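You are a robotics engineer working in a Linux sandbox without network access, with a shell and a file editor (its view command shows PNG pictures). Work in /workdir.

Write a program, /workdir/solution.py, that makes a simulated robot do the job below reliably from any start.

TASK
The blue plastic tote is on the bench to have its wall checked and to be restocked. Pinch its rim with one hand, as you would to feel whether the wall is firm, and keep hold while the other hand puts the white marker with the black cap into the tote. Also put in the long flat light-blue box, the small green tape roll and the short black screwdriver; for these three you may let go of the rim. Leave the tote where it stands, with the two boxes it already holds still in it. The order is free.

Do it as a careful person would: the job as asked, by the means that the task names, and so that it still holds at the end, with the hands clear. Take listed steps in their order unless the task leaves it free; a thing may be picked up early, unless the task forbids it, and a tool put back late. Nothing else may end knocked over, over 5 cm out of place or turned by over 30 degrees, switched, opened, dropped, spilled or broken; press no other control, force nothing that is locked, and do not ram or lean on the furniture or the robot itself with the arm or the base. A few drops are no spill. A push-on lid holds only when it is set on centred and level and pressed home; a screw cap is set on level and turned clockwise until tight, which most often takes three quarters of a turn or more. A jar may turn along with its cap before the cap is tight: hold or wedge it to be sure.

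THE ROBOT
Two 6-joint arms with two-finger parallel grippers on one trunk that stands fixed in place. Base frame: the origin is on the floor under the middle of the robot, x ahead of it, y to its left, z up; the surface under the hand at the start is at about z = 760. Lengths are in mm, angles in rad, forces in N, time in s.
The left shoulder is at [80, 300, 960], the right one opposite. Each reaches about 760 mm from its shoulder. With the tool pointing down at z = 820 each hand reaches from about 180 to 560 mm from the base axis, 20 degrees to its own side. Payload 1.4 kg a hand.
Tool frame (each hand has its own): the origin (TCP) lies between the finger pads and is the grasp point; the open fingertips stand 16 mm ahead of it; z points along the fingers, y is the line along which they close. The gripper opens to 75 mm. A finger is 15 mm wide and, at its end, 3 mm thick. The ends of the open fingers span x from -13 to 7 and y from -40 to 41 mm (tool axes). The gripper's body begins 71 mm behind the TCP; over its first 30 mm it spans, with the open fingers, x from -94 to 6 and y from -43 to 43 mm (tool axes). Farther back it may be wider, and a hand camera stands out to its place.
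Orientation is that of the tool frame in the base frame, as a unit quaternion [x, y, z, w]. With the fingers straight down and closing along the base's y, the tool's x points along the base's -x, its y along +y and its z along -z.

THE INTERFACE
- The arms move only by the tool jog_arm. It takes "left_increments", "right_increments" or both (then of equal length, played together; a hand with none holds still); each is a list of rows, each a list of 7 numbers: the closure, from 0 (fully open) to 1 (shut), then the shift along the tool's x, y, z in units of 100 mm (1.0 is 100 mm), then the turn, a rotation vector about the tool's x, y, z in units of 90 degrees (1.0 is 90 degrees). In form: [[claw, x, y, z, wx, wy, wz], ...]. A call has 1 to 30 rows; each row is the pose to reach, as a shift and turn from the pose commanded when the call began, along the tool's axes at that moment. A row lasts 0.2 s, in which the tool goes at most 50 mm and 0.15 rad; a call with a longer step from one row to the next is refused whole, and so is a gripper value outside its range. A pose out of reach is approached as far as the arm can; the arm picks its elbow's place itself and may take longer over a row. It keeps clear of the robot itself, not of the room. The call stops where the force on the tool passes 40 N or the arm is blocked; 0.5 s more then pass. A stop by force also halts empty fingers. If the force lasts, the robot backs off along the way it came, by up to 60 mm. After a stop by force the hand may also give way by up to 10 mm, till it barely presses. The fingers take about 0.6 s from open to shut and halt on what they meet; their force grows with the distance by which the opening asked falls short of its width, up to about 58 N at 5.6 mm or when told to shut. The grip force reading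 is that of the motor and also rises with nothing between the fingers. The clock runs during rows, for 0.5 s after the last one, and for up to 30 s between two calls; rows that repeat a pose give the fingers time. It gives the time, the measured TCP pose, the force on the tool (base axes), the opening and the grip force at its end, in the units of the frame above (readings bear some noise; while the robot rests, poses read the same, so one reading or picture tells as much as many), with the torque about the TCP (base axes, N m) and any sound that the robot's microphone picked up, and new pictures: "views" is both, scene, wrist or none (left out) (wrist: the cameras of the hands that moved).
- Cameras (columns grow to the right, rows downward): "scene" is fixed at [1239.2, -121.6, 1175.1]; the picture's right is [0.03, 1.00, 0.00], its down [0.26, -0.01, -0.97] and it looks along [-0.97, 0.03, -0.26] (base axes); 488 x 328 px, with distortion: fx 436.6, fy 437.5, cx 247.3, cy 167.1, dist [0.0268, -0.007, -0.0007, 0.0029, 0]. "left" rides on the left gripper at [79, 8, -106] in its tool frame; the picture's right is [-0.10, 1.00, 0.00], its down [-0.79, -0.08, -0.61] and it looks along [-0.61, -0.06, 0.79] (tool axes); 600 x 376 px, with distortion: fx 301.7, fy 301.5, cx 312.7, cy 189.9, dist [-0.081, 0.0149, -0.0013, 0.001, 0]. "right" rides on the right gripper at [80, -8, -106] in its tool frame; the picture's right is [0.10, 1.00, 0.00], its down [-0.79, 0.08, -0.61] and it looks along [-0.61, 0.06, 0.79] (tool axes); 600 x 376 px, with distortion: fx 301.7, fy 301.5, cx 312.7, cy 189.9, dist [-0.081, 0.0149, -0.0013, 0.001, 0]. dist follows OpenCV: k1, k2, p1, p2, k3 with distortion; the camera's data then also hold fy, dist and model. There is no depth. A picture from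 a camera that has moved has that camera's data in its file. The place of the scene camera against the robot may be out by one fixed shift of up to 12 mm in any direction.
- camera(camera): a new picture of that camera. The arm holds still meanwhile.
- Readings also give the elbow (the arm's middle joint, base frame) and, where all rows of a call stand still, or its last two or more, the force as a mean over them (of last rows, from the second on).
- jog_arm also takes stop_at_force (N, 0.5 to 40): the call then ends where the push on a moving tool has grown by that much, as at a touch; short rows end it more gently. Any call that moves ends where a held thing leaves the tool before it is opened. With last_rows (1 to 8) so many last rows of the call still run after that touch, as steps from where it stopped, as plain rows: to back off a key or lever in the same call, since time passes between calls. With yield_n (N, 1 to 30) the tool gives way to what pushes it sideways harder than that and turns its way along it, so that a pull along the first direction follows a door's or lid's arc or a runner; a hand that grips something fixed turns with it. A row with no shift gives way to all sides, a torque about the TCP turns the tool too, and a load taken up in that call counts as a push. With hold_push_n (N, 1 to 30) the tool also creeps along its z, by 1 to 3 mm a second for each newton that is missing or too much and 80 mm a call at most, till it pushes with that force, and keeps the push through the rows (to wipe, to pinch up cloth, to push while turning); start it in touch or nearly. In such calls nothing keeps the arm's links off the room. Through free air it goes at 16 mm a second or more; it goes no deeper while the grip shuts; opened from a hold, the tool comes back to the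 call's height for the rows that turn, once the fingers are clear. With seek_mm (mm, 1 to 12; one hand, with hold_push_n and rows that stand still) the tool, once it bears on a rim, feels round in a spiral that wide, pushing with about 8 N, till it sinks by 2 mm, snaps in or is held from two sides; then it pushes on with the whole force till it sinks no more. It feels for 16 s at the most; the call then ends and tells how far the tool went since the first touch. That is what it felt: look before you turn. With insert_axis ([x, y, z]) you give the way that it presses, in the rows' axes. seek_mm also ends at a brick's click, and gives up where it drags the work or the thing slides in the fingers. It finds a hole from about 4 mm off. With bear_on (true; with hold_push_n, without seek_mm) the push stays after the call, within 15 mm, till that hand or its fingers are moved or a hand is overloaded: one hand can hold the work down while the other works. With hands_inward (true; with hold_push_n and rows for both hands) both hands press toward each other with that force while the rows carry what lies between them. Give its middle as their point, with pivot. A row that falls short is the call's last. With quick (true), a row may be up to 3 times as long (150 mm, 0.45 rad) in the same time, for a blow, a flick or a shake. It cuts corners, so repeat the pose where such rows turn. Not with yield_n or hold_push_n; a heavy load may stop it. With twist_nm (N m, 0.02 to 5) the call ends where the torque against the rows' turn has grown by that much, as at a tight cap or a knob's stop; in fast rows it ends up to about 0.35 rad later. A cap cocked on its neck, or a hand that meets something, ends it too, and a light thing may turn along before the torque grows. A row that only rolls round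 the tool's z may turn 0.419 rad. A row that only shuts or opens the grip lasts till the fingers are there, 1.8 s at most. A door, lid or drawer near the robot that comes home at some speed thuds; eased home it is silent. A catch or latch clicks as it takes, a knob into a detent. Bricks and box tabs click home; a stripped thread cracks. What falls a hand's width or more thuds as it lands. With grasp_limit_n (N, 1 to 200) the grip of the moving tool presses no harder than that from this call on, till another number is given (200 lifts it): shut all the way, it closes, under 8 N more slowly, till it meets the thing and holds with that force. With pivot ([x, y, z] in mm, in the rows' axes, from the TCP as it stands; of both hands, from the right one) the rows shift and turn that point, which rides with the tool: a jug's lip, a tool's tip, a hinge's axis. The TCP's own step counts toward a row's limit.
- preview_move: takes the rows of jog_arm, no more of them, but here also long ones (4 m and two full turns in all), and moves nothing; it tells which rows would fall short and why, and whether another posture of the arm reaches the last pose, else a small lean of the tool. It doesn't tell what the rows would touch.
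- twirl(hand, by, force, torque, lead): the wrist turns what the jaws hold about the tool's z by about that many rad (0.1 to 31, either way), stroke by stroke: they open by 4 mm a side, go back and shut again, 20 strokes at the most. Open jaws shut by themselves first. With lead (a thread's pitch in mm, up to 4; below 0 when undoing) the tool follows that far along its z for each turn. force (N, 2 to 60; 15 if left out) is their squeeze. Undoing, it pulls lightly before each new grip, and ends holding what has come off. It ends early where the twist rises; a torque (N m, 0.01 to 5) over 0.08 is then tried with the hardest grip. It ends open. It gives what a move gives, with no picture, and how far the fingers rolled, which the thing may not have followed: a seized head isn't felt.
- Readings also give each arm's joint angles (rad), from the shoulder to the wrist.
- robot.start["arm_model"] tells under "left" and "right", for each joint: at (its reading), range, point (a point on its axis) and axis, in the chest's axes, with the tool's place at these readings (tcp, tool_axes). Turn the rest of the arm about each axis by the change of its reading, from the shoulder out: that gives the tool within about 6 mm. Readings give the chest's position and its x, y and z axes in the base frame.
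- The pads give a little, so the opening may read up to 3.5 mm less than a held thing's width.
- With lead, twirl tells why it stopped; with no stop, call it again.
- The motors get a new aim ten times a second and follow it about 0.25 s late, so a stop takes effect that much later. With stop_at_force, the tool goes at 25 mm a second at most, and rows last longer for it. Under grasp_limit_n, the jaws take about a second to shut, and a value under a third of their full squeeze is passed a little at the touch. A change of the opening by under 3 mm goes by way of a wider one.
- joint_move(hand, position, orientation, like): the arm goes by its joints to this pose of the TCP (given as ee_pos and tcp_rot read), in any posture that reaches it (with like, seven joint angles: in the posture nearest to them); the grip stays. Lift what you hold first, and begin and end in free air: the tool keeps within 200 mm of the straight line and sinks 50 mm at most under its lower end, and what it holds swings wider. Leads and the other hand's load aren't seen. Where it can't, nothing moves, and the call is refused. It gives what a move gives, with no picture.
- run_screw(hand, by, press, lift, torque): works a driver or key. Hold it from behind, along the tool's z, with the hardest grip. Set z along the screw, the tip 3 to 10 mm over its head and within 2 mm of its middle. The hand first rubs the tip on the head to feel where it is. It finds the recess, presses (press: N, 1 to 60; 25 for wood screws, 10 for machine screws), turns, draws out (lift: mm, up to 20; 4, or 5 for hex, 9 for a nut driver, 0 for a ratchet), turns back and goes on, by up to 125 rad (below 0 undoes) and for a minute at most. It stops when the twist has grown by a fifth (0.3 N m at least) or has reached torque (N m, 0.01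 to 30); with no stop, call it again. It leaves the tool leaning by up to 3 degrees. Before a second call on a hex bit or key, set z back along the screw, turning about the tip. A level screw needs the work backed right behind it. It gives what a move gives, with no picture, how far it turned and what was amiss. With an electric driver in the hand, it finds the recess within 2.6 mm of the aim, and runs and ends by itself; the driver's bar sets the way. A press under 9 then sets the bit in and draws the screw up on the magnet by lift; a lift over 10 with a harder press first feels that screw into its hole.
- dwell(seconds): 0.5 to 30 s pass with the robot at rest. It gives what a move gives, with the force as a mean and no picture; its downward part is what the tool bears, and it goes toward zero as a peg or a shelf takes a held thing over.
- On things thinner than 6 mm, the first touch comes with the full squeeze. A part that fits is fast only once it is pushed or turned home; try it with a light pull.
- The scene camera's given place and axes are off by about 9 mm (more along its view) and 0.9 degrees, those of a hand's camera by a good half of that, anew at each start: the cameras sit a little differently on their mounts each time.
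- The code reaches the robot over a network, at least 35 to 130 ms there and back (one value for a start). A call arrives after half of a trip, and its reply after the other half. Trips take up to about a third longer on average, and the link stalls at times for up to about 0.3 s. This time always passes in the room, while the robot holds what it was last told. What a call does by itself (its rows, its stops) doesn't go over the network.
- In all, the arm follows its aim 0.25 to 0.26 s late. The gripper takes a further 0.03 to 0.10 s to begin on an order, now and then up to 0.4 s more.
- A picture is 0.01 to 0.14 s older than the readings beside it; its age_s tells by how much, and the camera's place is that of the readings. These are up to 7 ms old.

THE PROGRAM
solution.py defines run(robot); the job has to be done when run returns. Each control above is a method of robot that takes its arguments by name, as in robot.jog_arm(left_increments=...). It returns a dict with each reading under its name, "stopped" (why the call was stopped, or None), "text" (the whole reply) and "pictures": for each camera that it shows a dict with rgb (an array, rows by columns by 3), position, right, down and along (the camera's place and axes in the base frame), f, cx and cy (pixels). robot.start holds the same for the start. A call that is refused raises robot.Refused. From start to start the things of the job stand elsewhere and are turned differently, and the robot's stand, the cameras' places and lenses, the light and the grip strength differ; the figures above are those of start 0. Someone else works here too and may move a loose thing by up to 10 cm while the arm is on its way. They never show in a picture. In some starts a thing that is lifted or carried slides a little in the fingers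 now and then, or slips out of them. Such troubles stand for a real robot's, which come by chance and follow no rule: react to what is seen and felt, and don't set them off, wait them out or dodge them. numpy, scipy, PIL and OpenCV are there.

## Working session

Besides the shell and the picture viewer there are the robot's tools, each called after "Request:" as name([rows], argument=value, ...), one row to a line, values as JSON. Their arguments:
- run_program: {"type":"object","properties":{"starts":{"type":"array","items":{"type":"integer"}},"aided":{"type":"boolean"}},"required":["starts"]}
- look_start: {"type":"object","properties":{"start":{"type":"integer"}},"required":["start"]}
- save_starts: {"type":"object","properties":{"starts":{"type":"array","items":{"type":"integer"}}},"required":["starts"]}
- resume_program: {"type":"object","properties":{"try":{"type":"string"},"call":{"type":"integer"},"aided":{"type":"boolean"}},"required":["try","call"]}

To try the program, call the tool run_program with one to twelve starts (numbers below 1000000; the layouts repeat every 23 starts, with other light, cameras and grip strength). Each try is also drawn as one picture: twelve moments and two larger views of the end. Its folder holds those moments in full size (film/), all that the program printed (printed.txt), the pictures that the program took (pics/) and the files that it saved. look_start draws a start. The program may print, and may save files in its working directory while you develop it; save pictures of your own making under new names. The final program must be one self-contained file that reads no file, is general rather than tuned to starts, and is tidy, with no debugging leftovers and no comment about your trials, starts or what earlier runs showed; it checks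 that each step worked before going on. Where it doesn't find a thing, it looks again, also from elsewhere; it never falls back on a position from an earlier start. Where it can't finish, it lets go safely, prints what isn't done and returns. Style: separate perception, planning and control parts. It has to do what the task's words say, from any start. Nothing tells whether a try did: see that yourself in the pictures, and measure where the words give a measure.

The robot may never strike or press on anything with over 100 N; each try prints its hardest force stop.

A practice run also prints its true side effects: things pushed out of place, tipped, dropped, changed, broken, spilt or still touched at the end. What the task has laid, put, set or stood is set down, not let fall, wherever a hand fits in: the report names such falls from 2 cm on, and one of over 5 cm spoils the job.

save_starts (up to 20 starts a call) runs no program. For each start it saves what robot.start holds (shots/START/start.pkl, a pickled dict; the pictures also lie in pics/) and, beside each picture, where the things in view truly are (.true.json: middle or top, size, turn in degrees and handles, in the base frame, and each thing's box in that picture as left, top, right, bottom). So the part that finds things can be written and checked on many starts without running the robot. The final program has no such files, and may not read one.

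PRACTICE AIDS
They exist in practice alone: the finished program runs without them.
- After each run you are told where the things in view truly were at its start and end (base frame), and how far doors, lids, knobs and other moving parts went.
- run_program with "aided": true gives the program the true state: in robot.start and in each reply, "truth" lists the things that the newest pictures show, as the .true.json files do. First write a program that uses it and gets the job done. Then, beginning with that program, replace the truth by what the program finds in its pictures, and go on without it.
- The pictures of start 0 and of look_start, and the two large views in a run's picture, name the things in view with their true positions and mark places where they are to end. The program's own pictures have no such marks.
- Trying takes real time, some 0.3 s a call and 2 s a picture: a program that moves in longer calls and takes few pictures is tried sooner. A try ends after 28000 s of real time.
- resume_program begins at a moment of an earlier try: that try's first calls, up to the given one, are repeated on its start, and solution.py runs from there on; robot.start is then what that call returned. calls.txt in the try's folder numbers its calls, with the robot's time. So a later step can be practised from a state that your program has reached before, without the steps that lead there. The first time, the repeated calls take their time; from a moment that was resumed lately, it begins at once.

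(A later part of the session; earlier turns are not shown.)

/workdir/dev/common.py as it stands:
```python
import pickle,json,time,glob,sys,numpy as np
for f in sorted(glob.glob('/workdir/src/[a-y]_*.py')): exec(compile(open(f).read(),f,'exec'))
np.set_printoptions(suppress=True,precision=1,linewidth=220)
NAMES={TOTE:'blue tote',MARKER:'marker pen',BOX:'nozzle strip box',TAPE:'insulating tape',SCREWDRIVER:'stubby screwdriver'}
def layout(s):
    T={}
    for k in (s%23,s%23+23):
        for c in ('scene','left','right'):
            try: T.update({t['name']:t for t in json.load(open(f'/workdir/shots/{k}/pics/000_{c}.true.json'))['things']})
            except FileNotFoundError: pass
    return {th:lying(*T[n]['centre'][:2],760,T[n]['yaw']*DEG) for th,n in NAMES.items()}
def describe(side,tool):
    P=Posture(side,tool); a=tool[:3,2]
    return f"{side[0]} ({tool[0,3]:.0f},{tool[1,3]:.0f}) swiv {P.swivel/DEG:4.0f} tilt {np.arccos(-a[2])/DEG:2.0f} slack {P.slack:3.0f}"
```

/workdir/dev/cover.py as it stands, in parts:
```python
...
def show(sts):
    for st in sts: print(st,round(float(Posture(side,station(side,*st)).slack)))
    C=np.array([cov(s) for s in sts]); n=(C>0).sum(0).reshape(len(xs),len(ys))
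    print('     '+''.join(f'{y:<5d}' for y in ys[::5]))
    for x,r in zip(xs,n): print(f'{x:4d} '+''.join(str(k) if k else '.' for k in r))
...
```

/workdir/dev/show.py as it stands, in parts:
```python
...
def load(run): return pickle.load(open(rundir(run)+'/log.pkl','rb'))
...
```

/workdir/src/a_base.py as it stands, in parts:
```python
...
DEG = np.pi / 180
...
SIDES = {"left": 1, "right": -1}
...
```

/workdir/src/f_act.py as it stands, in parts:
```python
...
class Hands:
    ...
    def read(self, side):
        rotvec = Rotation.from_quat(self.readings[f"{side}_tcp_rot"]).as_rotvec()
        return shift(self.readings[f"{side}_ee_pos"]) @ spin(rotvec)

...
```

```bash
cd /workdir; cat > dev/pitch2.py <<'EOF'
exec(open('/workdir/dev/show.py').read())
import os
rows=[]
for d in sorted(sum([glob.glob(f'/workdir/runs/{int(r):03d}_*') for r in sys.argv[1:]],[])):
    log=pickle.load(open(d+'/log.pkl','rb')); st=log['obs'][-1]['before'][0]; s=int(d.split('start')[1])
    for n,(k,r) in enumerate(log['calls'],1):
        h='left' if 'left_increments' in k else 'right'; q=np.array(r[h+'_joint angles'])
        across=np.array([-np.sin(q[0]),np.cos(q[0]),0])
        rows.append([s,SIDES[h],n,*q[[0,1,3,4,5,6]],across@r[h+'_wrist_torque'],*r[h+'_ee_pos'],st[3 if h=='left' else 15]/DEG,r[h+'_finger_gap']])
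np.save('/workdir/dev/pitch.npy',np.array(rows))
EOF
python dev/pitch2.py 9 10 13 14; python - <<'EOF'
import numpy as np,cv2
R=np.load('/workdir/dev/pitch.npy'); np.set_printoptions(suppress=True,precision=2,linewidth=200)
# start side n q0 q1 elbow pitch yaw roll T x y z off gap
for s in np.unique(R[:,0]):
    out=f"{s:.0f} L{s%23:.0f}"
    for side in (1,-1):
        A=R[(R[:,0]==s)&(R[:,1]==side)]; a=A[A[:,6].argmax()]; b=A[A[:,9].argmin()]
        out+=f" | off {a[13]:4.1f} maxpitch {a[6]:.2f}(el {a[5]:.2f} T {a[9]:5.2f}) minT {b[9]:5.2f}(p {b[6]:.2f})"
    print(out)
EOF
```

```text
100 L8 | off  2.3 maxpitch 1.40(el 0.95 T -0.08) minT -0.09(p 1.02) | off -0.1 maxpitch 1.52(el 1.05 T  0.02) minT -0.09(p 1.06)
101 L9 | off  1.6 maxpitch 1.39(el 0.99 T -0.01) minT -0.11(p 1.22) | off -0.7 maxpitch 1.49(el 1.75 T  0.04) minT -0.17(p 0.69)
102 L10 | off -0.4 maxpitch 1.24(el 1.94 T -0.06) minT -0.11(p 0.68) | off  1.9 maxpitch 1.52(el 0.60 T -0.03) minT -0.13(p 0.83)
103 L11 | off  3.4 maxpitch 1.29(el 0.81 T -0.03) minT -0.10(p 0.23) | off  3.9 maxpitch 1.41(el 0.86 T -0.52) minT -0.59(p 1.41)
104 L12 | off  2.2 maxpitch 1.29(el 0.77 T -0.02) minT -0.12(p 0.61) | off -1.9 maxpitch 1.28(el 0.61 T -0.05) minT -0.10(p 0.54)
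105 L13 | off  1.6 maxpitch 1.50(el 0.73 T -0.03) minT -0.25(p 1.04) | off  3.1 maxpitch 1.44(el 0.79 T  0.02) minT -0.11(p 0.95)
106 L14 | off -2.0 maxpitch 1.51(el 0.80 T -0.03) minT -0.18(p 0.41) | off  2.5 maxpitch 1.47(el 0.87 T -0.11) minT -0.27(p 1.45)
107 L15 | off -1.2 maxpitch 1.51(el 0.96 T  0.05) minT -0.09(p 1.13) | off  0.3 maxpitch 1.51(el 1.09 T -0.08) minT -0.17(p 0.92)
108 L16 | off  3.7 maxpitch 1.24(el 1.08 T -0.05) minT -0.12(p 0.69) | off -1.5 maxpitch 1.53(el 0.42 T -0.03) minT -0.11(p 1.31)
109 L17 | off -0.4 maxpitch 1.40(el 1.10 T -0.08) minT -0.13(p 1.04) | off  6.2 maxpitch 1.23(el 2.06 T  0.01) minT -0.14(p 0.75)
110 L18 | off -0.4 maxpitch 1.49(el 0.64 T  0.00) minT -0.09(p 0.99) | off  1.4 maxpitch 1.23(el 1.97 T -0.07) minT -0.10(p 0.74)
111 L19 | off  3.3 maxpitch 1.46(el 0.47 T -0.07) minT -0.12(p 0.32) | off  4.9 maxpitch 1.48(el 1.38 T -0.39) minT -2.04(p 1.23)
112 L20 | off -0.4 maxpitch 1.39(el 0.68 T -0.03) minT -0.16(p 0.84) | off -0.8 maxpitch 1.54(el 0.75 T -0.08) minT -0.11(p 0.47)
113 L21 | off  0.9 maxpitch 1.41(el 0.98 T -0.01) minT -0.12(p 0.89) | off -0.2 maxpitch 1.45(el 0.80 T -0.06) minT -0.11(p 0.28)
114 L22 | off -2.1 maxpitch 1.49(el 0.72 T -0.02) minT -0.24(p 1.13) | off  0.5 maxpitch 1.35(el 0.67 T -0.07) minT -0.10(p 0.86)
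115 L0 | off -0.6 maxpitch 1.35(el 1.07 T  0.01) minT -0.23(p 0.75) | off -1.2 maxpitch 1.24(el 1.94 T -0.05) minT -0.10(p 1.10)
116 L1 | off  1.1 maxpitch 1.36(el 0.78 T  0.04) minT -0.10(p 1.00) | off -1.4 maxpitch 1.35(el 0.86 T -0.07) minT -0.10(p 0.89)
117 L2 | off  4.0 maxpitch 1.36(el 1.26 T -0.05) minT -0.17(p 1.02) | off  0.1 maxpitch 1.53(el 1.02 T -0.11) minT -0.14(p 1.13)
118 L3 | off  3.8 maxpitch 1.35(el 1.01 T  0.03) minT -0.12(p 1.21) | off  2.4 maxpitch 1.34(el 0.95 T -0.01) minT -0.08(p 0.62)
119 L4 | off -0.9 maxpitch 1.30(el 1.00 T -0.05) minT -0.25(p 0.07) | off -0.8 maxpitch 1.30(el 0.74 T -0.09) minT -0.09(p 1.30)
120 L5 | off  0.7 maxpitch 1.50(el 1.03 T -0.00) minT -0.17(p 1.04) | off  3.4 maxpitch 1.30(el 0.95 T -0.09) minT -0.10(p 1.11)
121 L6 | off -0.5 maxpitch 1.40(el 1.34 T -0.06) minT -0.08(p 1.19) | off  0.1 maxpitch 1.35(el 1.44 T -0.03) minT -0.10(p 1.23)
122 L7 | off -0.1 maxpitch 1.45(el 0.93 T -0.08) minT -0.13(p 0.63) | off  3.2 maxpitch 1.23(el 2.05 T -0.07) minT -0.11(p 0.60)
123 L8 | off  2.4 maxpitch 1.40(el 0.98 T -0.07) minT -0.10(p 1.39) | off -0.1 maxpitch 1.51(el 1.04 T -0.01) minT -0.13(p 1.07)
124 L9 | off  1.7 maxpitch 1.23(el 1.93 T -0.03) minT -0.11(p 0.37) | off -0.8 maxpitch 1.32(el 1.12 T -0.05) minT -0.08(p 1.23)
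125 L10 | off -0.8 maxpitch 1.24(el 1.93 T  0.02) minT -0.09(p 0.73) | off  1.8 maxpitch 1.44(el 0.76 T  0.01) minT -0.12(p 0.58)
126 L11 | off  3.7 maxpitch 1.23(el 2.05 T -0.05) minT -0.11(p 0.27) | off  4.2 maxpitch 1.42(el 0.97 T -0.74) minT -0.89(p 1.40)
127 L12 | off  2.4 maxpitch 1.23(el 2.05 T -0.02) minT -0.09(p 0.69) | off -1.5 maxpitch 1.26(el 1.98 T -0.11) minT -0.11(p 0.75)
128 L13 | off  1.8 maxpitch 1.48(el 0.84 T  0.01) minT -0.08(p 0.45) | off  3.3 maxpitch 1.44(el 0.75 T -0.54) minT -0.58(p 1.44)
129 L14 | off -1.9 maxpitch 1.52(el 0.75 T -0.01) minT -0.12(p 0.40) | off  2.9 maxpitch 1.47(el 0.85 T -0.19) minT -0.19(p 1.47)
130 L15 | off -1.4 maxpitch 1.52(el 0.77 T  0.03) minT -0.11(p 1.23) | off  0.5 maxpitch 1.51(el 1.09 T -0.11) minT -0.11(p 1.51)
131 L16 | off  3.0 maxpitch 1.23(el 1.93 T -0.04) minT -0.14(p 0.95) | off -1.5 maxpitch 1.26(el 1.90 T -0.09) minT -0.11(p 1.18)
132 L17 | off -0.2 maxpitch 1.40(el 0.99 T -0.05) minT -0.11(p 1.22) | off  6.2 maxpitch 1.23(el 2.05 T -0.05) minT -0.13(p 0.70)
133 L18 | off -0.5 maxpitch 1.36(el 0.83 T -0.03) minT -0.08(p 1.14) | off  1.8 maxpitch 1.24(el 0.94 T -0.09) minT -0.15(p 0.74)
134 L19 | off  2.9 maxpitch 1.32(el 1.69 T  0.04) minT -0.10(p 1.12) | off  5.0 maxpitch 1.40(el 0.79 T -0.77) minT -0.77(p 1.40)
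```

```bash
cd /workdir && ls && wc -l src/* && cat src/a_base.py
```

```text
build.sh
dev
pics
runs
shots
solution.py
src
src_v1
src_v2
start0
  234 src/a_base.py
  149 src/b_things.py
  235 src/c_see.py
  236 src/d_world.py
  275 src/e_plan.py
  437 src/f_act.py
   82 src/z_dev.py
 1648 total
"""Restock the blue tote.

One hand pinches the tote's rim while the other lays the marker inside; then the long box,
the tape roll and the screwdriver are laid beside it, on the two boxes that the tote holds.

Parts: geometry, models, perception, planning, control. Lengths are in mm and angles in rad.
A pose is a 4 x 4 matrix; most helpers also take stacks of poses.
"""
from dataclasses import dataclass
from itertools import product
from typing import Callable, NamedTuple

import cv2
import numpy as np
from scipy.spatial.distance import cdist
from scipy.spatial.transform import Rotation

# ======================================================================================
# Geometry
# ======================================================================================

X, Y, Z = np.eye(3)
DEG = np.pi / 180
DOWN = np.diag([-1.0, 1.0, -1.0, 1.0])


def shift(offset):
    offset = np.asarray(offset, float)
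    pose = np.tile(np.eye(4), offset.shape[:-1] + (1, 1))
    pose[..., :3, 3] = offset
    return pose


def spin(rotvec):
    rotvec = np.array(rotvec, float)
    pose = shift(0 * rotvec)
    matrix = Rotation.from_rotvec(rotvec.reshape(-1, 3)).as_matrix()
    pose[..., :3, :3] = matrix.reshape(rotvec.shape[:-1] + (3, 3))
    return pose


def turn(axis, angle):
    return spin(np.multiply.outer(angle, axis))


def twist(six):
    """The pose with this shift and rotation vector."""
    return shift(six[..., :3]) @ spin(six[..., 3:])


def untwist(pose):
    rotvec = Rotation.from_matrix(pose[..., :3, :3].reshape(-1, 3, 3)).as_rotvec()
    return np.concatenate([place_of(pose), rotvec.reshape(pose.shape[:-2] + (3,))], -1)


def inverse(pose):
    return np.linalg.inv(pose)


def place_of(pose):
    return pose[..., :3, 3]


def apply(pose, points):
    return points @ np.swapaxes(pose[..., :3, :3], -1, -2) + pose[..., None, :3, 3]


def lying(x, y, z, yaw):
    """The pose of something level."""
    return shift(np.stack(np.broadcast_arrays(x, y, z), -1)) @ turn(Z, yaw)


def yaw_of(pose):
    return np.arctan2(pose[..., 1, 0], pose[..., 0, 0])


def raised(pose, height):
    return shift(np.multiply.outer(height, Z)) @ pose


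def at_height(pose, z):
    return raised(pose, z - pose[..., 2, 3])


def apart(a, b):
    """Distance and angle between two poses."""
    six = untwist(inverse(a) @ b)
    return norm(six[..., :3]), norm(six[..., 3:])


def norm(vector):
    return np.linalg.norm(vector, axis=-1)


def unit(vector):
    return vector / (norm(vector)[..., None] + 1e-12)


def dot(a, b):
    return np.sum(a * b, -1)


def ramp(value, low, high):
    return np.clip((value - low) / (high - low), 0, 1)


def grid(*axes):
    """Every combination of the given values, one a row."""
    return np.array(list(product(*axes)), float)


def circle(radius, heights, count=48):
    return np.array([(radius * np.cos(a), radius * np.sin(a), z)
                     for z in heights for a in np.arange(count) * 2 * np.pi / count])


def lathe(profile, axis_height, slope=0.0):
    """Points on a turned shape along x; the profile lists (x, radius)."""
    return np.array([(x, y, axis_height + slope * x + z)
                     for x, radius in profile for y, z, _ in circle(radius, [0], 24)])


def tagged(points, value):
    """The points with one more column: a radius, or an expected colour value."""
    return np.c_[points, np.full(len(points), float(value))]


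def moved(pose, spheres):
    centres = apply(pose, spheres[..., :3])
    return np.concatenate([centres, np.broadcast_to(spheres[..., 3:], centres[..., :1].shape)], -1)


# ======================================================================================
# Models: the robot
# ======================================================================================

SIDES = {"left": 1, "right": -1}
OTHER = {"left": "right", "right": "left"}
FULL_GAP = 75.0
FINGERTIP = 16.0
CAMERA_MOUNTS = {
    "left": shift([79.4, 7.7, -105.5]) @ spin(np.array([-28.44, -31.37, 91.78]) * DEG),
    "right": shift([79.6, -7.9, -105.3]) @ spin(np.array([-30.57, -27.72, 81.09]) * DEG),
}
# Cross-sections of a finger from its tip back: z, x of its back edge, thickness.
FINGER_SECTIONS = [(16, -4, 2.5), (-11.5, -32, 7.9), (-42, -74, 20.8), (-49, -94, 24.5),
                   (-66, -94, 25)]
FINGER_FRONT = 7.0


def finger_piece(index, gap, sign):
    """Corners of the piece of one finger between two of its cross-sections."""
    return np.vstack([grid([back, FINGER_FRONT], [gap / 2, gap / 2 + thickness], [z])
                      for z, back, thickness in FINGER_SECTIONS[index:index + 2]]) * [1, sign, 1]


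def fingertips(gap):
    return np.vstack([finger_piece(0, gap, sign)[:4] for sign in (-1, 1)])


def finger_spheres(gap):
    rows = [(14, 2, (5, -2)), (2, 3, (4, -5, -14)), (-11, 4.5, (3, -12, -28)),
            (-26, 7.5, (0, -21, -42)), (-42, 11, (-3, -35, -66)), (-57, 13, (-5, -44, -83))]
    return np.vstack([tagged(grid(xs, [gap / 2 + r, -gap / 2 - r], [z]), r) for z, r, xs in rows])


PALM_SPHERES = np.vstack([tagged(grid([-8, -44, -80], [-36, 0, 36], [-73]), 17),
                          [(-44, 0, -110, 32), (-44, 0, -166, 34), (88, 0, -118, 27),
                           (40, 0, -115, 20)]])


class Posture:
    """Where the joints of an arm lie, elbow up, when its tool has the given pose(s)."""

    UPPER_ARM, FOREARM, WRIST_LINK = 264.0, 252.0, 74.0
    STRETCH = 502.0     # from shoulder to wrist; a straighter arm follows its commands badly
    WRIST_IN_TOOL = np.array([[-44.0, 0.0, -166.3]])
    BEAM = np.array([160.0, 910.0])         # front and top of the trunk's beam
    COLUMN = np.array([55.0, 1020.0])       # radius and top of the arm's foot

    def __init__(self, side, tool):
        self.tool = tool
        self.base = np.array([60.0, 300.0 * SIDES[side], 960.0])
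        self.wrist = apply(tool, self.WRIST_IN_TOOL)[..., 0, :]
        self.outward = unit((self.wrist - self.base) * [1, 1, 0])
        self.across = np.cross(Z, self.outward)
        self.along = tool[..., :3, 2]
        hanging = unit(self.along - dot(self.along, self.across)[..., None] * self.across)
        self.nose = np.cross(hanging, self.across)
        self.shoulder = self.base + 20 * self.outward
        self.knuckle = self.wrist - self.WRIST_LINK * hanging
        span = norm(self.knuckle - self.shoulder)
        cosine = (self.UPPER_ARM ** 2 + span ** 2 - self.FOREARM ** 2) / (2 * self.UPPER_ARM * span)
        rise = self._rise(self.knuckle - self.shoulder) + np.arccos(np.clip(cosine, -1, 1))
        self.elbow = self.shoulder + self.UPPER_ARM * (np.cos(rise)[..., None] * self.outward
                                                       + np.sin(rise)[..., None] * Z)
        bend = self._rise(self.knuckle - self.elbow) - self._rise(hanging) - 13.75 * DEG
        back = -tool[..., :3, 0]
        self.swivel = np.arctan2(dot(np.cross(back, self.nose), self.along), dot(back, self.nose))
        self.heading = np.arctan2(self.outward[..., 1], self.outward[..., 0]) + self.swivel
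        # What is left before a joint's limit or the robot's body, in mm or the like.
        self.reach_slack = np.min([self.STRETCH - span, 2 * (88 - np.abs(bend) / DEG),
                                   self._room_from_body()], 0)
        self.slack = np.minimum(self.reach_slack, 2 * (118 - np.abs(self.swivel) / DEG))

    def _room_from_body(self):
        palm = apply(self.tool, PALM_SPHERES[:, :3])
        radial = np.stack([norm((palm - self.base)[..., :2]), palm[..., 2]], -1)
        room = np.minimum(norm(np.maximum(palm[..., ::2] - self.BEAM, 0)),
                          norm(np.maximum(radial - self.COLUMN, 0)))
        return (room - PALM_SPHERES[:, 3]).min(-1)

    def _rise(self, vector):
        return np.arctan2(vector[..., 2], dot(vector, self.outward))

    def nudged(self, angles):
        """The tool's pose after small turns of the six joints."""
        joints = [(Z, self.base), (self.across, self.shoulder), (self.across, self.elbow),
                  (self.across, self.knuckle), (self.nose, self.wrist), (self.along, self.wrist)]
        tcp = place_of(self.tool)
        turns = [angles[..., i, None] * axis for i, (axis, _) in enumerate(joints)]
        step = sum(np.cross(w, tcp - point) for w, (_, point) in zip(turns, joints))
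        return shift(tcp + step) @ spin(sum(turns)) @ shift(-tcp) @ self.tool

    def spheres(self, gap):
        """Spheres round the hand and the forearm."""
        links = [self.wrist + 60 * self.nose]
        links += [self.knuckle + (self.elbow - self.knuckle) * t for t in np.linspace(0, 1, 5)]
        links = np.stack(links, -2)
        links = np.concatenate([links, np.full(links[..., :1].shape, 40.0)], -1)
        hand = moved(self.tool, np.vstack([finger_spheres(gap), PALM_SPHERES]))
        return np.concatenate([hand, links], -2)
```

```bash
cd /workdir && cat src/e_plan.py
```

```text
# ======================================================================================
# Planning
# ======================================================================================

BLOCKED = 100.0             # the cost of what can't be done
TIP_CLEARANCE = 2.0         # between the fingertips and the surface under a thing
RELEASE_WIDENING = 12.0
PINCH_OPENING = 38.0
RIM_CLEARANCE = 23.0        # under a load
CARRY_Z = TABLE_Z + RIM_HEIGHT + 40     # of the TCP, with a load
TRAVEL_Z = TABLE_Z + RIM_HEIGHT + 70    # of the TCP, empty


def upright(position, heading, lean):
    """A tool pose with the camera behind it, leaning so that the fingers point ahead."""
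    return shift(position) @ turn(Z, heading) @ turn(Y, -lean) @ DOWN


def viewpoint(grip):
    """A pose from which the hand's camera has the place of a grip well in view."""
    back = (TRAVEL_Z + 15 - grip[2, 3]) / grip[2, 2]
    return grip @ shift(min(back, -90) * Z + 15 * X)


def overlook(side, tote):
    """A pose from which the hand's camera sees into the tote."""
    way = (place_of(tote) - [60, 300 * SIDES[side], 0]) * [1, 1, 0]
    return upright(place_of(tote) - 75 * unit(way) + 230 * Z, 0.7 * np.arctan2(way[1], way[0]), 13 * DEG)


def route(side, start, goal, step):
    """Poses within reach that lead from start to goal, as straight as may be."""
    sweep = Posture(side, goal).heading - Posture(side, start).heading
    rest = untwist(turn(Z, -sweep) @ goal @ inverse(start))[3:]
    way = place_of(goal) - place_of(start)
    count = int(max(norm(way), 260 * (abs(sweep) + norm(rest))) / step) + 1
    share = np.arange(1, count + 1) / count
    poses = (shift(place_of(start) + np.outer(share, way)) @ turn(Z, share * sweep)
             @ spin(np.outer(share, rest)) @ shift(-place_of(start)) @ start)
    return within_reach(side, poses)


def in_short_steps(poses):
    """The same way, with no step longer than a row may be."""
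    way = []
    for start, end in zip(poses, poses[1:]):
        step = untwist(inverse(start) @ end)
        count = int(max(norm(step[:3]) / 45, norm(step[3:]) / 0.13)) + 1
        way.extend(start @ twist(np.outer(np.arange(count) / count, step)))
    return np.array(way + [poses[-1]])


def within_reach(side, poses):
    """The poses, each shifted toward or away from the shoulder as little as brings it in reach."""
    amounts = sorted(np.arange(-160, 82, 2.0), key=abs)
    choices = shift(np.multiply.outer(amounts, Posture(side, poses).outward)) @ poses
    first = np.argmax(Posture(side, choices).reach_slack > 3, 0)
    return choices[first, np.arange(len(poses))]


def clear_of_walls(tote, spheres):
    """The least distance of each set of spheres from the tote's walls."""
    local = apply(inverse(tote), spheres[..., :3])
    flat = np.abs(local[..., :2])
    outside = np.concatenate([flat - RIM_OUTER, local[..., 2:] - RIM_HEIGHT], -1)
    outer = norm(np.maximum(outside, 0)) + np.minimum(outside.max(-1), 0)
    inner = (RIM_INNER - flat).min(-1)
    distance = np.where(inner > 0, np.hypot(inner, np.maximum(outside[..., 2], 0)), outer)
    return (distance - spheres[..., 3]).min(-1)


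def clear_of(obstacle, spheres):
    """The least distance of each set of spheres from the obstacle's spheres."""
    flat, least = spheres.reshape(-1, 4), np.inf
    for sphere in obstacle:
        least = np.minimum(least, cdist(flat[:, :3], sphere[None, :3])[:, 0] - sphere[3])
    return (least - flat[:, 3]).reshape(spheres.shape[:-1]).min(-1)


def squeeze_cost(room, ample, least):
    return np.where(room < least, BLOCKED, 3 * ramp(room, ample, least) ** 2)


def rolled(thing, angle):
    """A turn about the line along which a thing is gripped."""
    return shift(thing.grip_height * Z) @ turn(X, angle) @ shift(-thing.grip_height * Z)


def tips_height(tool, gap):
    return apply(tool, fingertips(gap))[..., 2].min(-1)


class Transfer(NamedTuple):
    thing: Thing
    side: str
    grip: np.ndarray        # the tool's pose in the thing's frame, as it lies
    in_hand: np.ndarray     # the thing's pose in the tool's frame, once it is held
    spot: np.ndarray        # the thing's pose in the tote's frame, as it is let go
    cost: float


@dataclass
class Load:
    """A thing in the hand."""
    transfer: Transfer
    origin: np.ndarray      # its pose, and the surface's height, where it was taken up
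    level: float
    in_hand: np.ndarray     # its pose in the tool's frame, as last seen

    def lowest(self, tool):
        thing = self.transfer.thing
        return min(apply(tool @ self.in_hand, thing.points)[:, 2].min(),
                   tips_height(tool, thing.width + RELEASE_WIDENING) - 1)

    def carried(self, tool):
        """The tool's pose, at the height at which the load clears the rim."""
        return raised(tool, TABLE_Z + RIM_HEIGHT + RIM_CLEARANCE - self.lowest(tool))

    def laid(self, pose, level):
        """The tool's pose that has the thing, as it sits in the hand, just over this place."""
        tool = pose @ inverse(self.transfer.in_hand)
        tool = shift(place_of(pose) - place_of(tool @ self.in_hand)) @ tool
        return raised(tool, level + 1.5 - self.lowest(tool))


class Planner:
    """Chooses grips, spots in the tote and the place of the pinch, by what they cost."""

    def __init__(self, world):
        self.world = world
        self.snags = np.zeros((0, 4))       # spheres where the fingers have failed to get

    def avoid(self, tool, gap):
        self.snags = np.vstack([self.snags, moved(tool, finger_spheres(gap)[:4])])

    def sides_for(self, thing):
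        """Both sides, the nearer to the thing first."""
        leftward = self.world.pose(thing)[1, 3] - self.world.pose(TOTE)[1, 3]
        return sorted(SIDES, key=lambda side: -SIDES[side] * leftward)

    def transfers(self, things, side, other_arm):
        """The best transfer of the first thing that leaves room for the rest; None if there is none."""
        first = self._options(things[0], side, other_arm, things)
        options = [first] + [self._options(thing, self.sides_for(thing)[0], None, things)
                             for thing in things[1:]]
        options = [option for option in options if option is first or len(option.cost)]
        if not len(first.cost):
            return None
        axes = np.ix_(*[np.arange(len(option.cost)) for option in options])
        total = sum(option.cost.astype(np.float32)[axis] for option, axis in zip(options, axes))
        for later in range(len(options)):
            for earlier in range(later):
                crowding = self._crowding(options[earlier], options[later])
                total = total + crowding[axes[earlier], axes[later]]
        best = np.unravel_index(total.argmin(), total.shape)[0]
        return Transfer(first.thing, side, *(column[best] for column in first[2:]))

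    def pinch(self, side, thing):
        """The tool's pose, in the tote's frame, for a pinch that lets the other hand bring the thing."""
        across, along = (RIM_OUTER + RIM_INNER) / 2
        places = [(sign * across, y, 90 * DEG) for sign in (-1, 1) for y in range(-90, 91, 30)]
        places += [(x, sign * along, 0) for sign in (-1, 1) for x in range(-50, 51, 25)]
        places = np.array(places)
        flip, pitch, roll = grid([0, 180], range(-20, 31, 10), [-6, 0, 6]).T * DEG
        grips = (lying(places[:, :1], places[:, 1:2], RIM_HEIGHT - 2, places[:, 2:] + flip)
                 @ turn(X, roll) @ turn(Y, -pitch) @ DOWN @ shift([3, 0, -4]))
        tools = self.world.pose(TOTE) @ grips
        spheres = Posture(side, tools).spheres(PINCH_OPENING)
        own_side = ((spheres[..., 1] * SIDES[side]) - spheres[..., 3]).min(-1)
        cost = (self._reach_cost(side, raised(tools, 35)) + (pitch / (30 * DEG)) ** 2
                + (roll / (6 * DEG)) ** 2 + self._snag_cost(spheres)
                + squeeze_cost(clear_of_walls(self.world.pose(TOTE), spheres), 7, 4))
        order = cost - own_side / 40
        best, least = None, BLOCKED
        for i in np.argsort(order.min(1))[:6]:
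            k = order[i].argmin()
            transfer = self._options(thing, OTHER[side], spheres[i, k], [thing])
            total = cost[i, k] + transfer.cost.min(initial=BLOCKED)
            if total < least:
                best, least = grips[i, k], total
        return best

    def _reach_cost(self, side, tools):
        posture = Posture(side, self.world.read_tool(side, tools))
        return squeeze_cost(posture.slack, 28, 5) + 0.3 * (posture.swivel / (90 * DEG)) ** 2

    def _snag_cost(self, spheres):
        return 5 * ramp(clear_of(self.snags, spheres), 14, 0) if len(self.snags) else 0

    def _obstacle_cost(self, spheres, ignored, other_arm):
        room = clear_of_walls(self.world.pose(TOTE), spheres)
        for thing in GOODS:
            if self.world.knows(thing) and thing not in ignored:
                room = np.minimum(room, clear_of(moved(self.world.pose(thing), thing.spheres), spheres))
        cost = squeeze_cost(room, 16, 3) + self._snag_cost(spheres)
        return cost if other_arm is None else cost + squeeze_cost(clear_of(other_arm, spheres), 55, 15)

    def _grips(self, thing, side, other_arm):
        """For each way of holding a thing, the best way to take it up: grip, in-hand pose, cost."""
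        flips, spins = ([0], np.arange(0, 360, 15)) if thing.round else ([0, 180], [0])
        along, flip, pitch = grid(thing.grip_places, flips, range(-15, 41, 5)).T[..., None]
        spin_angle, roll = grid(spins, [0] if thing.round else [0, -4, 4, -8, 8, -12, 12]).T
        hold = (lying(along, 0, thing.grip_height, flip * DEG) @ turn(Y, -pitch * DEG) @ DOWN
                @ shift(3 * X))
        attitude = turn(Z, spin_angle * DEG) @ rolled(thing, roll * DEG)
        grip = attitude @ hold
        depth = (TIP_CLEARANCE - tips_height(grip, thing.opening)) / grip[..., 2, 2]
        hold = hold @ shift(depth[..., None] * Z)
        grip = attitude @ hold
        tools = self.world.pose(thing) @ grip
        spheres = Posture(side, tools).spheres(thing.opening)
        beyond = np.where(spheres[..., 2] - spheres[..., 3] < TABLE_Z + 110,
                          spheres[..., 0] + spheres[..., 3], 0).max(-1) - tools[..., 0, 3]
        cost = (self._reach_cost(side, raised(tools, thing.height + 5))
                + 2 * ramp(Posture(side, at_height(tools, CARRY_Z)).reach_slack, 5, -40)
                + self._obstacle_cost(spheres, [thing], other_arm) + 0.5 * ramp(beyond, 70, 120)
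                + (pitch / 30) ** 2 + (roll / 7) ** 2 + np.abs(along - thing.grip_places[0]) / 25)
        rows, best = np.arange(len(cost)), cost.argmin(1)
        possible = cost[rows, best] < BLOCKED
        rows, best = rows[possible], best[possible]
        return grip[rows, best], inverse(hold[rows, best]), cost[rows, best]

    @staticmethod
    def _spots(thing):
        """Poses in the tote's frame in which a thing rests wholly on the two boxes."""
        x, y, yaw = grid(range(-60, 61, 12), range(-66, 67, 22), thing.spot_yaws).T
        spots = lying(x, y, STOCK_HEIGHT, yaw)
        borne = (np.abs(moved(spots, thing.spheres)[..., :2]) <= [72, 93]).all((1, 2))
        may_roll_off = (thing is MARKER) & (x != 0)
        return spots[borne], 2.0 * may_roll_off[borne]

    def _options(self, thing, side, other_arm, to_be_moved):
        """The possible transfers of a thing, as a Transfer of arrays: the best for each spot."""
        grips, in_hands, grip_costs = self._grips(thing, side, other_arm)
        spots, spot_costs = self._spots(thing)
        tote = self.world.pose(TOTE)
        spot_costs = spot_costs + self._obstacle_cost(moved(tote @ spots, thing.spheres), to_be_moved, None)
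        rolls = np.arange(-thing.max_roll, thing.max_roll + DEG, 8 * DEG)
        s, g, r = grid(np.flatnonzero(spot_costs < BLOCKED), range(len(grips)),
                       range(len(rolls))).reshape(-1, 3).T.astype(int)
        poses = spots[s] @ rolled(thing, rolls)[r]
        tools = tote @ poses @ inverse(in_hands)[g]
        cost = spot_costs[s] + grip_costs[g] + 1.5 * (rolls[r] / thing.max_roll) ** 2
        keep = np.flatnonzero(Posture(side, tools).slack > -10)
        if len(keep):
            cost[keep] += self._reach_cost(side, at_height(tools[keep], CARRY_Z))
            keep = keep[_best_of_each(s[keep], cost[keep], 12 if other_arm is None else 60)]
        if len(keep):
            gap = thing.width + RELEASE_WIDENING
            above = at_height(tools[keep], CARRY_Z + 20)
            spheres = Posture(side, tools[keep]).spheres(gap)
            spheres = np.concatenate([spheres, Posture(side, above).spheres(gap)], 1)
            cost[keep] += self._obstacle_cost(spheres, to_be_moved, other_arm)
            keep = keep[_best_of_each(s[keep], cost[keep], 1)]
            keep = keep[_best_of_each(dot(place_of(spots[s[keep]]), [1, 1000, 0]), cost[keep],
                                      len(thing.spot_yaws) // 2)]
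        return Transfer(thing, side, grips[g[keep]], in_hands[g[keep]], poses[keep], cost[keep])

    @staticmethod
    def _crowding(earlier, later):
        """The cost of each later option beside each earlier one: the thing and its fingers need room."""
        fingers = finger_spheres(later.thing.width + RELEASE_WIDENING)[:24]
        spheres = np.concatenate([moved(later.spot, later.thing.spheres),
                                  moved(later.spot @ inverse(later.in_hand), fingers)], 1)
        room = [clear_of(moved(spot, earlier.thing.spheres), spheres) for spot in earlier.spot]
        return squeeze_cost(np.array(room), 16, 4).astype(np.float32)


def _best_of_each(groups, cost, count):
    """Indices of the cheapest possible entries, at most `count` of each group."""
    order = np.lexsort((cost, groups))
    rank = np.arange(len(order)) - np.searchsorted(groups[order], groups[order])
    return order[(rank < count) & (cost[order] < BLOCKED)]
```

```bash
cd /workdir && cat src/f_act.py
```

```text
# ======================================================================================
# Control
# ======================================================================================

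class Setback(Exception):
    """A step didn't work out; it can be tried again."""


class Hands:
    """Moves the arms. The poses that go in and out are true ones, as far as the world knows."""

    STEP = 30.0         # mm a row
    ROWS = 20           # in a call
    TOUCH_FORCE = 18
    FRICTION = 6        # the most that the joints' friction shows as upward force

    def __init__(self, robot, world):
        self.robot, self.world = robot, world
        self.readings = dict(robot.start)
        self.closure = {side: 0.0 for side in SIDES}

    def read(self, side):
        rotvec = Rotation.from_quat(self.readings[f"{side}_tcp_rot"]).as_rotvec()
        return shift(self.readings[f"{side}_ee_pos"]) @ spin(rotvec)

    def tool(self, side):
        return self.world.true_tool(side, self.read(side))

    def gap(self, side):
        return self.readings[f"{side}_finger_gap"]

    def upward_force(self, side):
        return self.readings[f"{side}_contact_force"][2]

    def grips(self, side, width):
        """Whether the fingers press on something of about this width."""
        return width - 8 < self.gap(side) < width + 5 and self.readings[f"{side}_finger_force"] > 5

    def spheres(self, side):
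        return Posture(side, self.tool(side)).spheres(self.gap(side))

    def miss(self, side, goal):
        """From the goal to the tool, in the base frame."""
        return place_of(self.tool(side)) - place_of(goal)

    def move(self, side, *goals, gap=None, step=STEP, **options):
        """Go through the poses in turn; tells whether the tool got to the last."""
        if gap is not None:
            self.closure[side] = 1 - gap / FULL_GAP
        poses = [self.read(side)]
        for goal in within_reach(side, self.world.read_tool(side, np.array(goals))):
            poses.extend(route(side, poses[-1], goal, step))
        poses = in_short_steps(poses)
        for first in range(0, len(poses) - 1, self.ROWS):
            rows = untwist(inverse(poses[first]) @ poses[first + 1:first + 1 + self.ROWS])
            if self._jog(side, rows, **options)["stopped"]:
                return False
        return apart(self.read(side), poses[-1])[0] < 35

    def rise(self, side, height):
        """Go straight up until the tool is truly this high."""
        for _ in range(3):
            if self.tool(side)[2, 3] < height - 7:
                self.move(side, at_height(self.tool(side), height + 7))

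    def descend(self, side, goal, heights):
        """Come down to these heights over the goal.

        The soft joints trail by some mm. Each stage makes up for the lag of the one before,
        and as the tool never turns back, the lag stays much the same.
        """
        for height in heights:
            stage = raised(goal, np.clip(self.miss(side, goal)[2], 0, height))
            self.move(side, stage, **({"stop_at_force": self.TOUCH_FORCE} if height < 10 else {}))

    def land(self, side, goal, heights):
        """Descend, and push on while the joints merely stick; tells whether nothing was in the way."""
        self.descend(side, goal, heights)
        for _ in range(3):
            height = self.miss(side, goal)[2]
            if height < heights[-1] + 3 or self.upward_force(side) > self.FRICTION:
                break
            self.move(side, raised(goal, max(height - 8, heights[-1])), stop_at_force=self.TOUCH_FORCE)
        return self.miss(side, goal)[2] < heights[-1] + 7

    def settle(self, side, goal):
        """Close the last few mm to the goal, for as long as that gets the tool nearer."""
        before = np.inf
        while 1.5 < norm(self.miss(side, goal)) < before - 1:
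            before = norm(self.miss(side, goal))
            self.land(side, goal, [0])

    def open_to(self, side, gap):
        self.closure[side] = 1 - min(gap, FULL_GAP) / FULL_GAP
        self._jog(side, np.zeros((2, 6)))

    def close(self, side, force):
        self.closure[side] = 1.0
        self._jog(side, np.zeros((4, 6)), grasp_limit_n=force)

    def shot(self, side):
        picture = self._jog(side, np.zeros((1, 6)), views="wrist")["pictures"][side]
        return Shot(side, picture, self.read(side), self.gap(side), self.spheres(OTHER[side]))

    def _jog(self, side, twists, views="none", **options):
        rows = np.c_[np.full(len(twists), self.closure[side]), twists / np.repeat([100, 90 * DEG], 3)]
        reply = self.robot.jog_arm(**{f"{side}_increments": rows.tolist()}, views=views, **options)
        self.readings.update(reply)
        self.world.follow(side, self.read(side))
        return reply


class Job:
    ATTEMPTS = 8
    GRIP_FORCE = 25
    PINCH_FORCE = 15
    SURE, PLAUSIBLE = 0.5, 0.3      # qualities of a guess
    # Places to look from: x, y (toward the hand's own side), z, heading (likewise), lean.
    SURVEY = [(360, 380, 1000, 0, 30), (240, 400, 1010, 18, 16), (280, 200, 1020, -35, 22),
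              (240, 290, 1000, 0, 15)]
    SWEEP = [(260, 400, 980, 15, 5), (430, 440, 970, 10, 25), (440, 240, 970, -10, 25),
             (260, 180, 980, -20, 5)]
    REST = (280, 340, 1000, 0, 12)

    def __init__(self, robot):
        self.world = World()
        self.eyes = Eyes(self.world)
        self.planner = Planner(self.world)
        self.hands = Hands(robot, self.world)
        self.last_side = None       # the side that last reached for something
        self.pinching = None        # the side that holds the rim
        self.load = None
        self.missed_at = {}
        self.lifted = set()
        self.fallen = set()         # left the fingers and haven't been set down since
        self.unseen = set()         # set down in the tote, but not made out there

    # ---- the whole job

    def do(self):
        self.survey()
        for thing in GOODS:
            self.persist(thing)
            self.let_go_of_rim()

    def persist(self, thing):
        for _ in range(self.ATTEMPTS):
            if not (self.find(TOTE) and self.find(thing)):
                return
            if self.world.in_tote(thing) and thing not in self.fallen:
                return
            try:
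                self.stow(thing)
            except Setback as setback:
                print(f"{thing.name}: {setback}")
                self.put_back()

    def stow(self, thing):
        if thing is MARKER and not self.pinching:
            self.pinch_rim()
        transfer = self.plan(thing)
        self.pick_up(transfer)
        self.set_down(transfer)

    def plan(self, thing):
        later = [other for other in GOODS[GOODS.index(thing) + 1:] if self.world.knows(other)]
        for side in self.planner.sides_for(thing):
            if side != self.pinching:
                self.rest(OTHER[side])
                transfer = self.planner.transfers([thing] + later, side, self.hands.spheres(OTHER[side]))
                if transfer:
                    return transfer
        self.let_go_of_rim()
        self.start_over(thing)
        raise Setback("there is no way to take it up and bring it into the tote")

    def start_over(self, thing):
        """With no plan for a thing: leave it if it is in the tote, or else look for it anew."""
        if self.world.in_tote(thing):
            self.fallen.discard(thing)
        else:
            self.world.forget(thing)

    def withdraw(self):
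        """Leave both hands empty and clear."""
        self.put_back()
        self.let_go_of_rim()
        for side in SIDES:
            self.rest(side)

    def report(self):
        for thing in GOODS:
            if not self.world.in_tote(thing):
                print(f"Not done: the {thing.name} isn't in the tote, as far as can be seen.")
            elif thing in self.unseen:
                print(f"The {thing.name} was set down in the tote, but can't be made out there.")
            else:
                print(f"The {thing.name} is in the tote.")

    # ---- looking

    def station(self, side, x, y, z, heading, lean):
        return upright([x, y * SIDES[side], z], heading * SIDES[side] * DEG, lean * DEG)

    def travel(self, side, goal):
        """Take the empty hand there, above all that is on the bench; tells whether it arrived."""
        self.hands.rise(side, TRAVEL_Z)
        return self.hands.move(side, goal, gap=FULL_GAP)

    def rest(self, side):
        goal = self.station(side, *self.REST)
        if side != self.pinching and norm(self.hands.miss(side, goal)) > 40:
            self.travel(side, goal)

    def look(self, side, thing, bar=Eyes.FAIR):
        return self.eyes.track(self.hands.shot(side), thing, bar)

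    def look_round(self, side, stations, into_tote=False):
        poses = [self.station(side, *station) for station in stations]
        if into_tote:
            poses.append(overlook(side, self.world.pose(TOTE)))
        shots = []
        for pose in poses:
            self.travel(side, pose)
            shots.append(self.hands.shot(side))
        self.rest(side)
        return shots

    def survey(self):
        shots = []
        for side in SIDES:
            own = self.look_round(side, self.SURVEY)
            self.eyes.calibrate(own)
            shots += reversed(own)
        for thing in (TOTE, TAPE, BOX, MARKER, SCREWDRIVER):
            guess = self.eyes.best_guess(shots, thing, [TABLE_Z])
            if guess.quality > self.SURE:
                self.eyes.adopt(thing, guess, shots)

    def find(self, thing):
        """Look round with each hand until the thing's place is known; tells whether it is."""
        if self.world.knows(thing):
            return True
        into_tote = thing in self.lifted
        sides = sorted(SIDES, key=lambda side: (side == self.pinching, side != self.last_side))
        guesses, shots = [], []
        for side, stations in product(sides, (self.SURVEY, self.SWEEP)):
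            if side == self.pinching:
                self.let_go_of_rim()
            self.rest(OTHER[side])
            new = self.look_round(side, stations, into_tote)
            shots += new
            guesses.append(self.eyes.best_guess(new, thing, [TABLE_Z, STOCK_Z][:1 + into_tote]))
            if guesses[-1].quality > self.SURE:
                break
        best = max(guesses, key=lambda guess: guess.quality)
        if best.quality > self.PLAUSIBLE:
            self.eyes.adopt(thing, best, shots)
        return self.world.knows(thing)

    def confirm(self, side, thing, expected):
        """Look again; the thing must still be about where the plan took it to be.

        If it was missed at this place before and then found here after all, a poorer sight will do.
        """
        hard_to_see = norm(place_of(expected) - self.missed_at.get(thing, np.inf)) < 20
        if not self.look(side, thing, Eyes.LENIENT if hard_to_see else Eyes.FAIR):
            self.missed_at[thing] = place_of(expected)
            self.world.forget(thing)
            raise Setback(f"the {thing.name} isn't seen where it was")
        distance, angle = apart(expected, self.world.pose(thing))
        if distance > 20 or (angle > 10 * DEG and not thing.round):
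            raise Setback(f"the {thing.name} lies {distance:.0f} mm and {angle / DEG:.0f} degrees "
                          "from where it was thought to be")

    # ---- reaching

    def reach_for(self, side, thing, grip, width, opening, depth):
        """Bring the open fingers down round a thing, or its rim, looking at it on the way."""
        hands, expected, self.last_side = self.hands, self.world.pose(thing), side

        def aim():
            self.confirm(side, thing, expected)
            return self.world.pose(thing) @ grip

        def require(success, what):
            if not success:
                self.planner.avoid(goal, opening)
                raise Setback(f"the fingers didn't get {what} the {thing.name}")

        goal = expected @ grip
        require(self.travel(side, viewpoint(goal)), "near")
        goal = aim()
        require(hands.move(side, at_height(goal, CARRY_Z + 10), raised(goal, depth + 25), gap=opening),
                "over")
        goal = aim()
        hands.descend(side, goal, [depth + 12, depth + 3])
        for _ in range(2):
            if norm(hands.miss(side, goal)[:2]) > 2:
                hands.descend(side, goal, [depth + 1])
        hands.land(side, goal, [5])
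        goal = aim()
        hands.settle(side, goal)
        if 5 < hands.miss(side, goal)[2] < depth - 4 and opening > width + 15:
            # A finger may stand on something beside the thing; nearer to it, there may be room.
            hands.open_to(side, width + 5)
            hands.settle(side, goal)
        require(norm(hands.miss(side, goal)) < 7, "down round")

    # ---- the rim

    def pinch_rim(self):
        for side in reversed(self.planner.sides_for(MARKER)):
            grip = self.planner.pinch(side, MARKER)
            if grip is not None:
                break
        else:
            self.start_over(MARKER)
            raise Setback("no place on the rim leaves room for the other hand")
        self.rest(OTHER[side])
        self.reach_for(side, TOTE, grip, RIM_WIDTH, PINCH_OPENING, 18)
        self.hands.close(side, self.PINCH_FORCE)
        self.pinching = side
        self.check_pinch()

    def check_pinch(self):
        if self.pinching and not self.hands.grips(self.pinching, RIM_WIDTH):
            self.put_back()
            self.planner.avoid(self.hands.tool(self.pinching), PINCH_OPENING)
            self.let_go_of_rim()
            raise Setback("the rim isn't between the fingers")

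    def let_go_of_rim(self):
        side, self.pinching = self.pinching, None
        if side:
            self.hands.open_to(side, PINCH_OPENING)
            self.rest(side)

    # ---- the things

    def pick_up(self, transfer):
        hands, thing, side = self.hands, transfer.thing, transfer.side
        self.reach_for(side, thing, transfer.grip, thing.width, thing.opening, thing.height)
        hands.close(side, self.GRIP_FORCE)
        level = self.world.levels[thing]
        self.world.forget(thing)
        if not hands.grips(side, thing.width):
            hands.open_to(side, thing.opening)
            self.planner.avoid(hands.tool(side), thing.opening)
            raise Setback("the fingers didn't close on it")
        self.load = Load(transfer, hands.tool(side) @ transfer.in_hand, level, transfer.in_hand)
        self.lifted.add(thing)
        self.lift()
        self.look_at_load()
        self.lift()

    def lift(self):
        """Raise the load clear of the rim, and by as much more as the arm yields when it goes up."""
        side = self.load.transfer.side
        self.hands.rise(side, self.load.carried(self.hands.tool(side))[2, 3] + 10)

    def check_load(self):
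        transfer = self.load.transfer
        if not self.hands.grips(transfer.side, transfer.thing.width):
            self.load = None
            self.fallen.add(transfer.thing)
            self.hands.open_to(transfer.side, transfer.thing.width + RELEASE_WIDENING)
            raise Setback("it has slipped out of the fingers")

    def look_at_load(self):
        """See how the load sits in the hand, as it may slide; gives the picture."""
        load = self.load
        shot = self.hands.shot(load.transfer.side)
        self.check_load()
        load.in_hand = self.eyes.in_hand(shot, load.transfer.thing, load.in_hand)
        return shot

    def set_down(self, transfer):
        hands, load, thing, side = self.hands, self.load, transfer.thing, transfer.side

        def goal():
            return load.laid(self.world.pose(TOTE) @ transfer.spot, STOCK_Z)

        def require(success, what):
            self.check_load()
            self.check_pinch()
            if not success:
                self.planner.avoid(goal(), thing.width)
                raise Setback(what)

        require(hands.move(side, load.carried(goal())), "the hand didn't get over the tote")
        shot = self.look_at_load()
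        require(self.eyes.track(shot, TOTE, load=load), "the tote isn't seen under it")
        hands.descend(side, goal(), [34, 26])
        self.check_load()
        if not hands.land(side, goal(), [8, 0]):
            self.look_at_load()
        require(hands.miss(side, goal())[2] < 7, "something is in the way in the tote")
        laid, view = hands.tool(side) @ load.in_hand, viewpoint(goal())
        self.release()
        self.check_stowed(side, thing, laid, view)

    def check_stowed(self, side, thing, laid, view):
        """The thing must show in the tote, or at least nowhere else."""
        self.world.put(thing, laid, STOCK_Z)
        self.travel(side, view)
        if not self.look(side, thing):
            self.world.forget(thing)
            if not self.find(thing):
                self.world.put(thing, laid, STOCK_Z)
                self.unseen.add(thing)

    def put_back(self):
        """Set what a hand still holds down where it was taken up."""
        if self.load:
            load, side = self.load, self.load.transfer.side
            goal = load.laid(load.origin, load.level)
            self.lift()
            self.hands.move(side, load.carried(goal))
            self.hands.land(side, goal, [26, 8, 0])
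            self.release()

    def release(self):
        transfer, self.load = self.load.transfer, None
        self.fallen.discard(transfer.thing)
        self.hands.open_to(transfer.side, transfer.thing.width + RELEASE_WIDENING)
        self.hands.move(transfer.side, raised(self.hands.tool(transfer.side), 35), step=12)


def run(robot):
    job = Job(robot)
    try:
        job.do()
    except robot.Refused as refusal:
        print(f"Stopped early, as a move was refused: {refusal}")
    job.withdraw()
    job.report()
```

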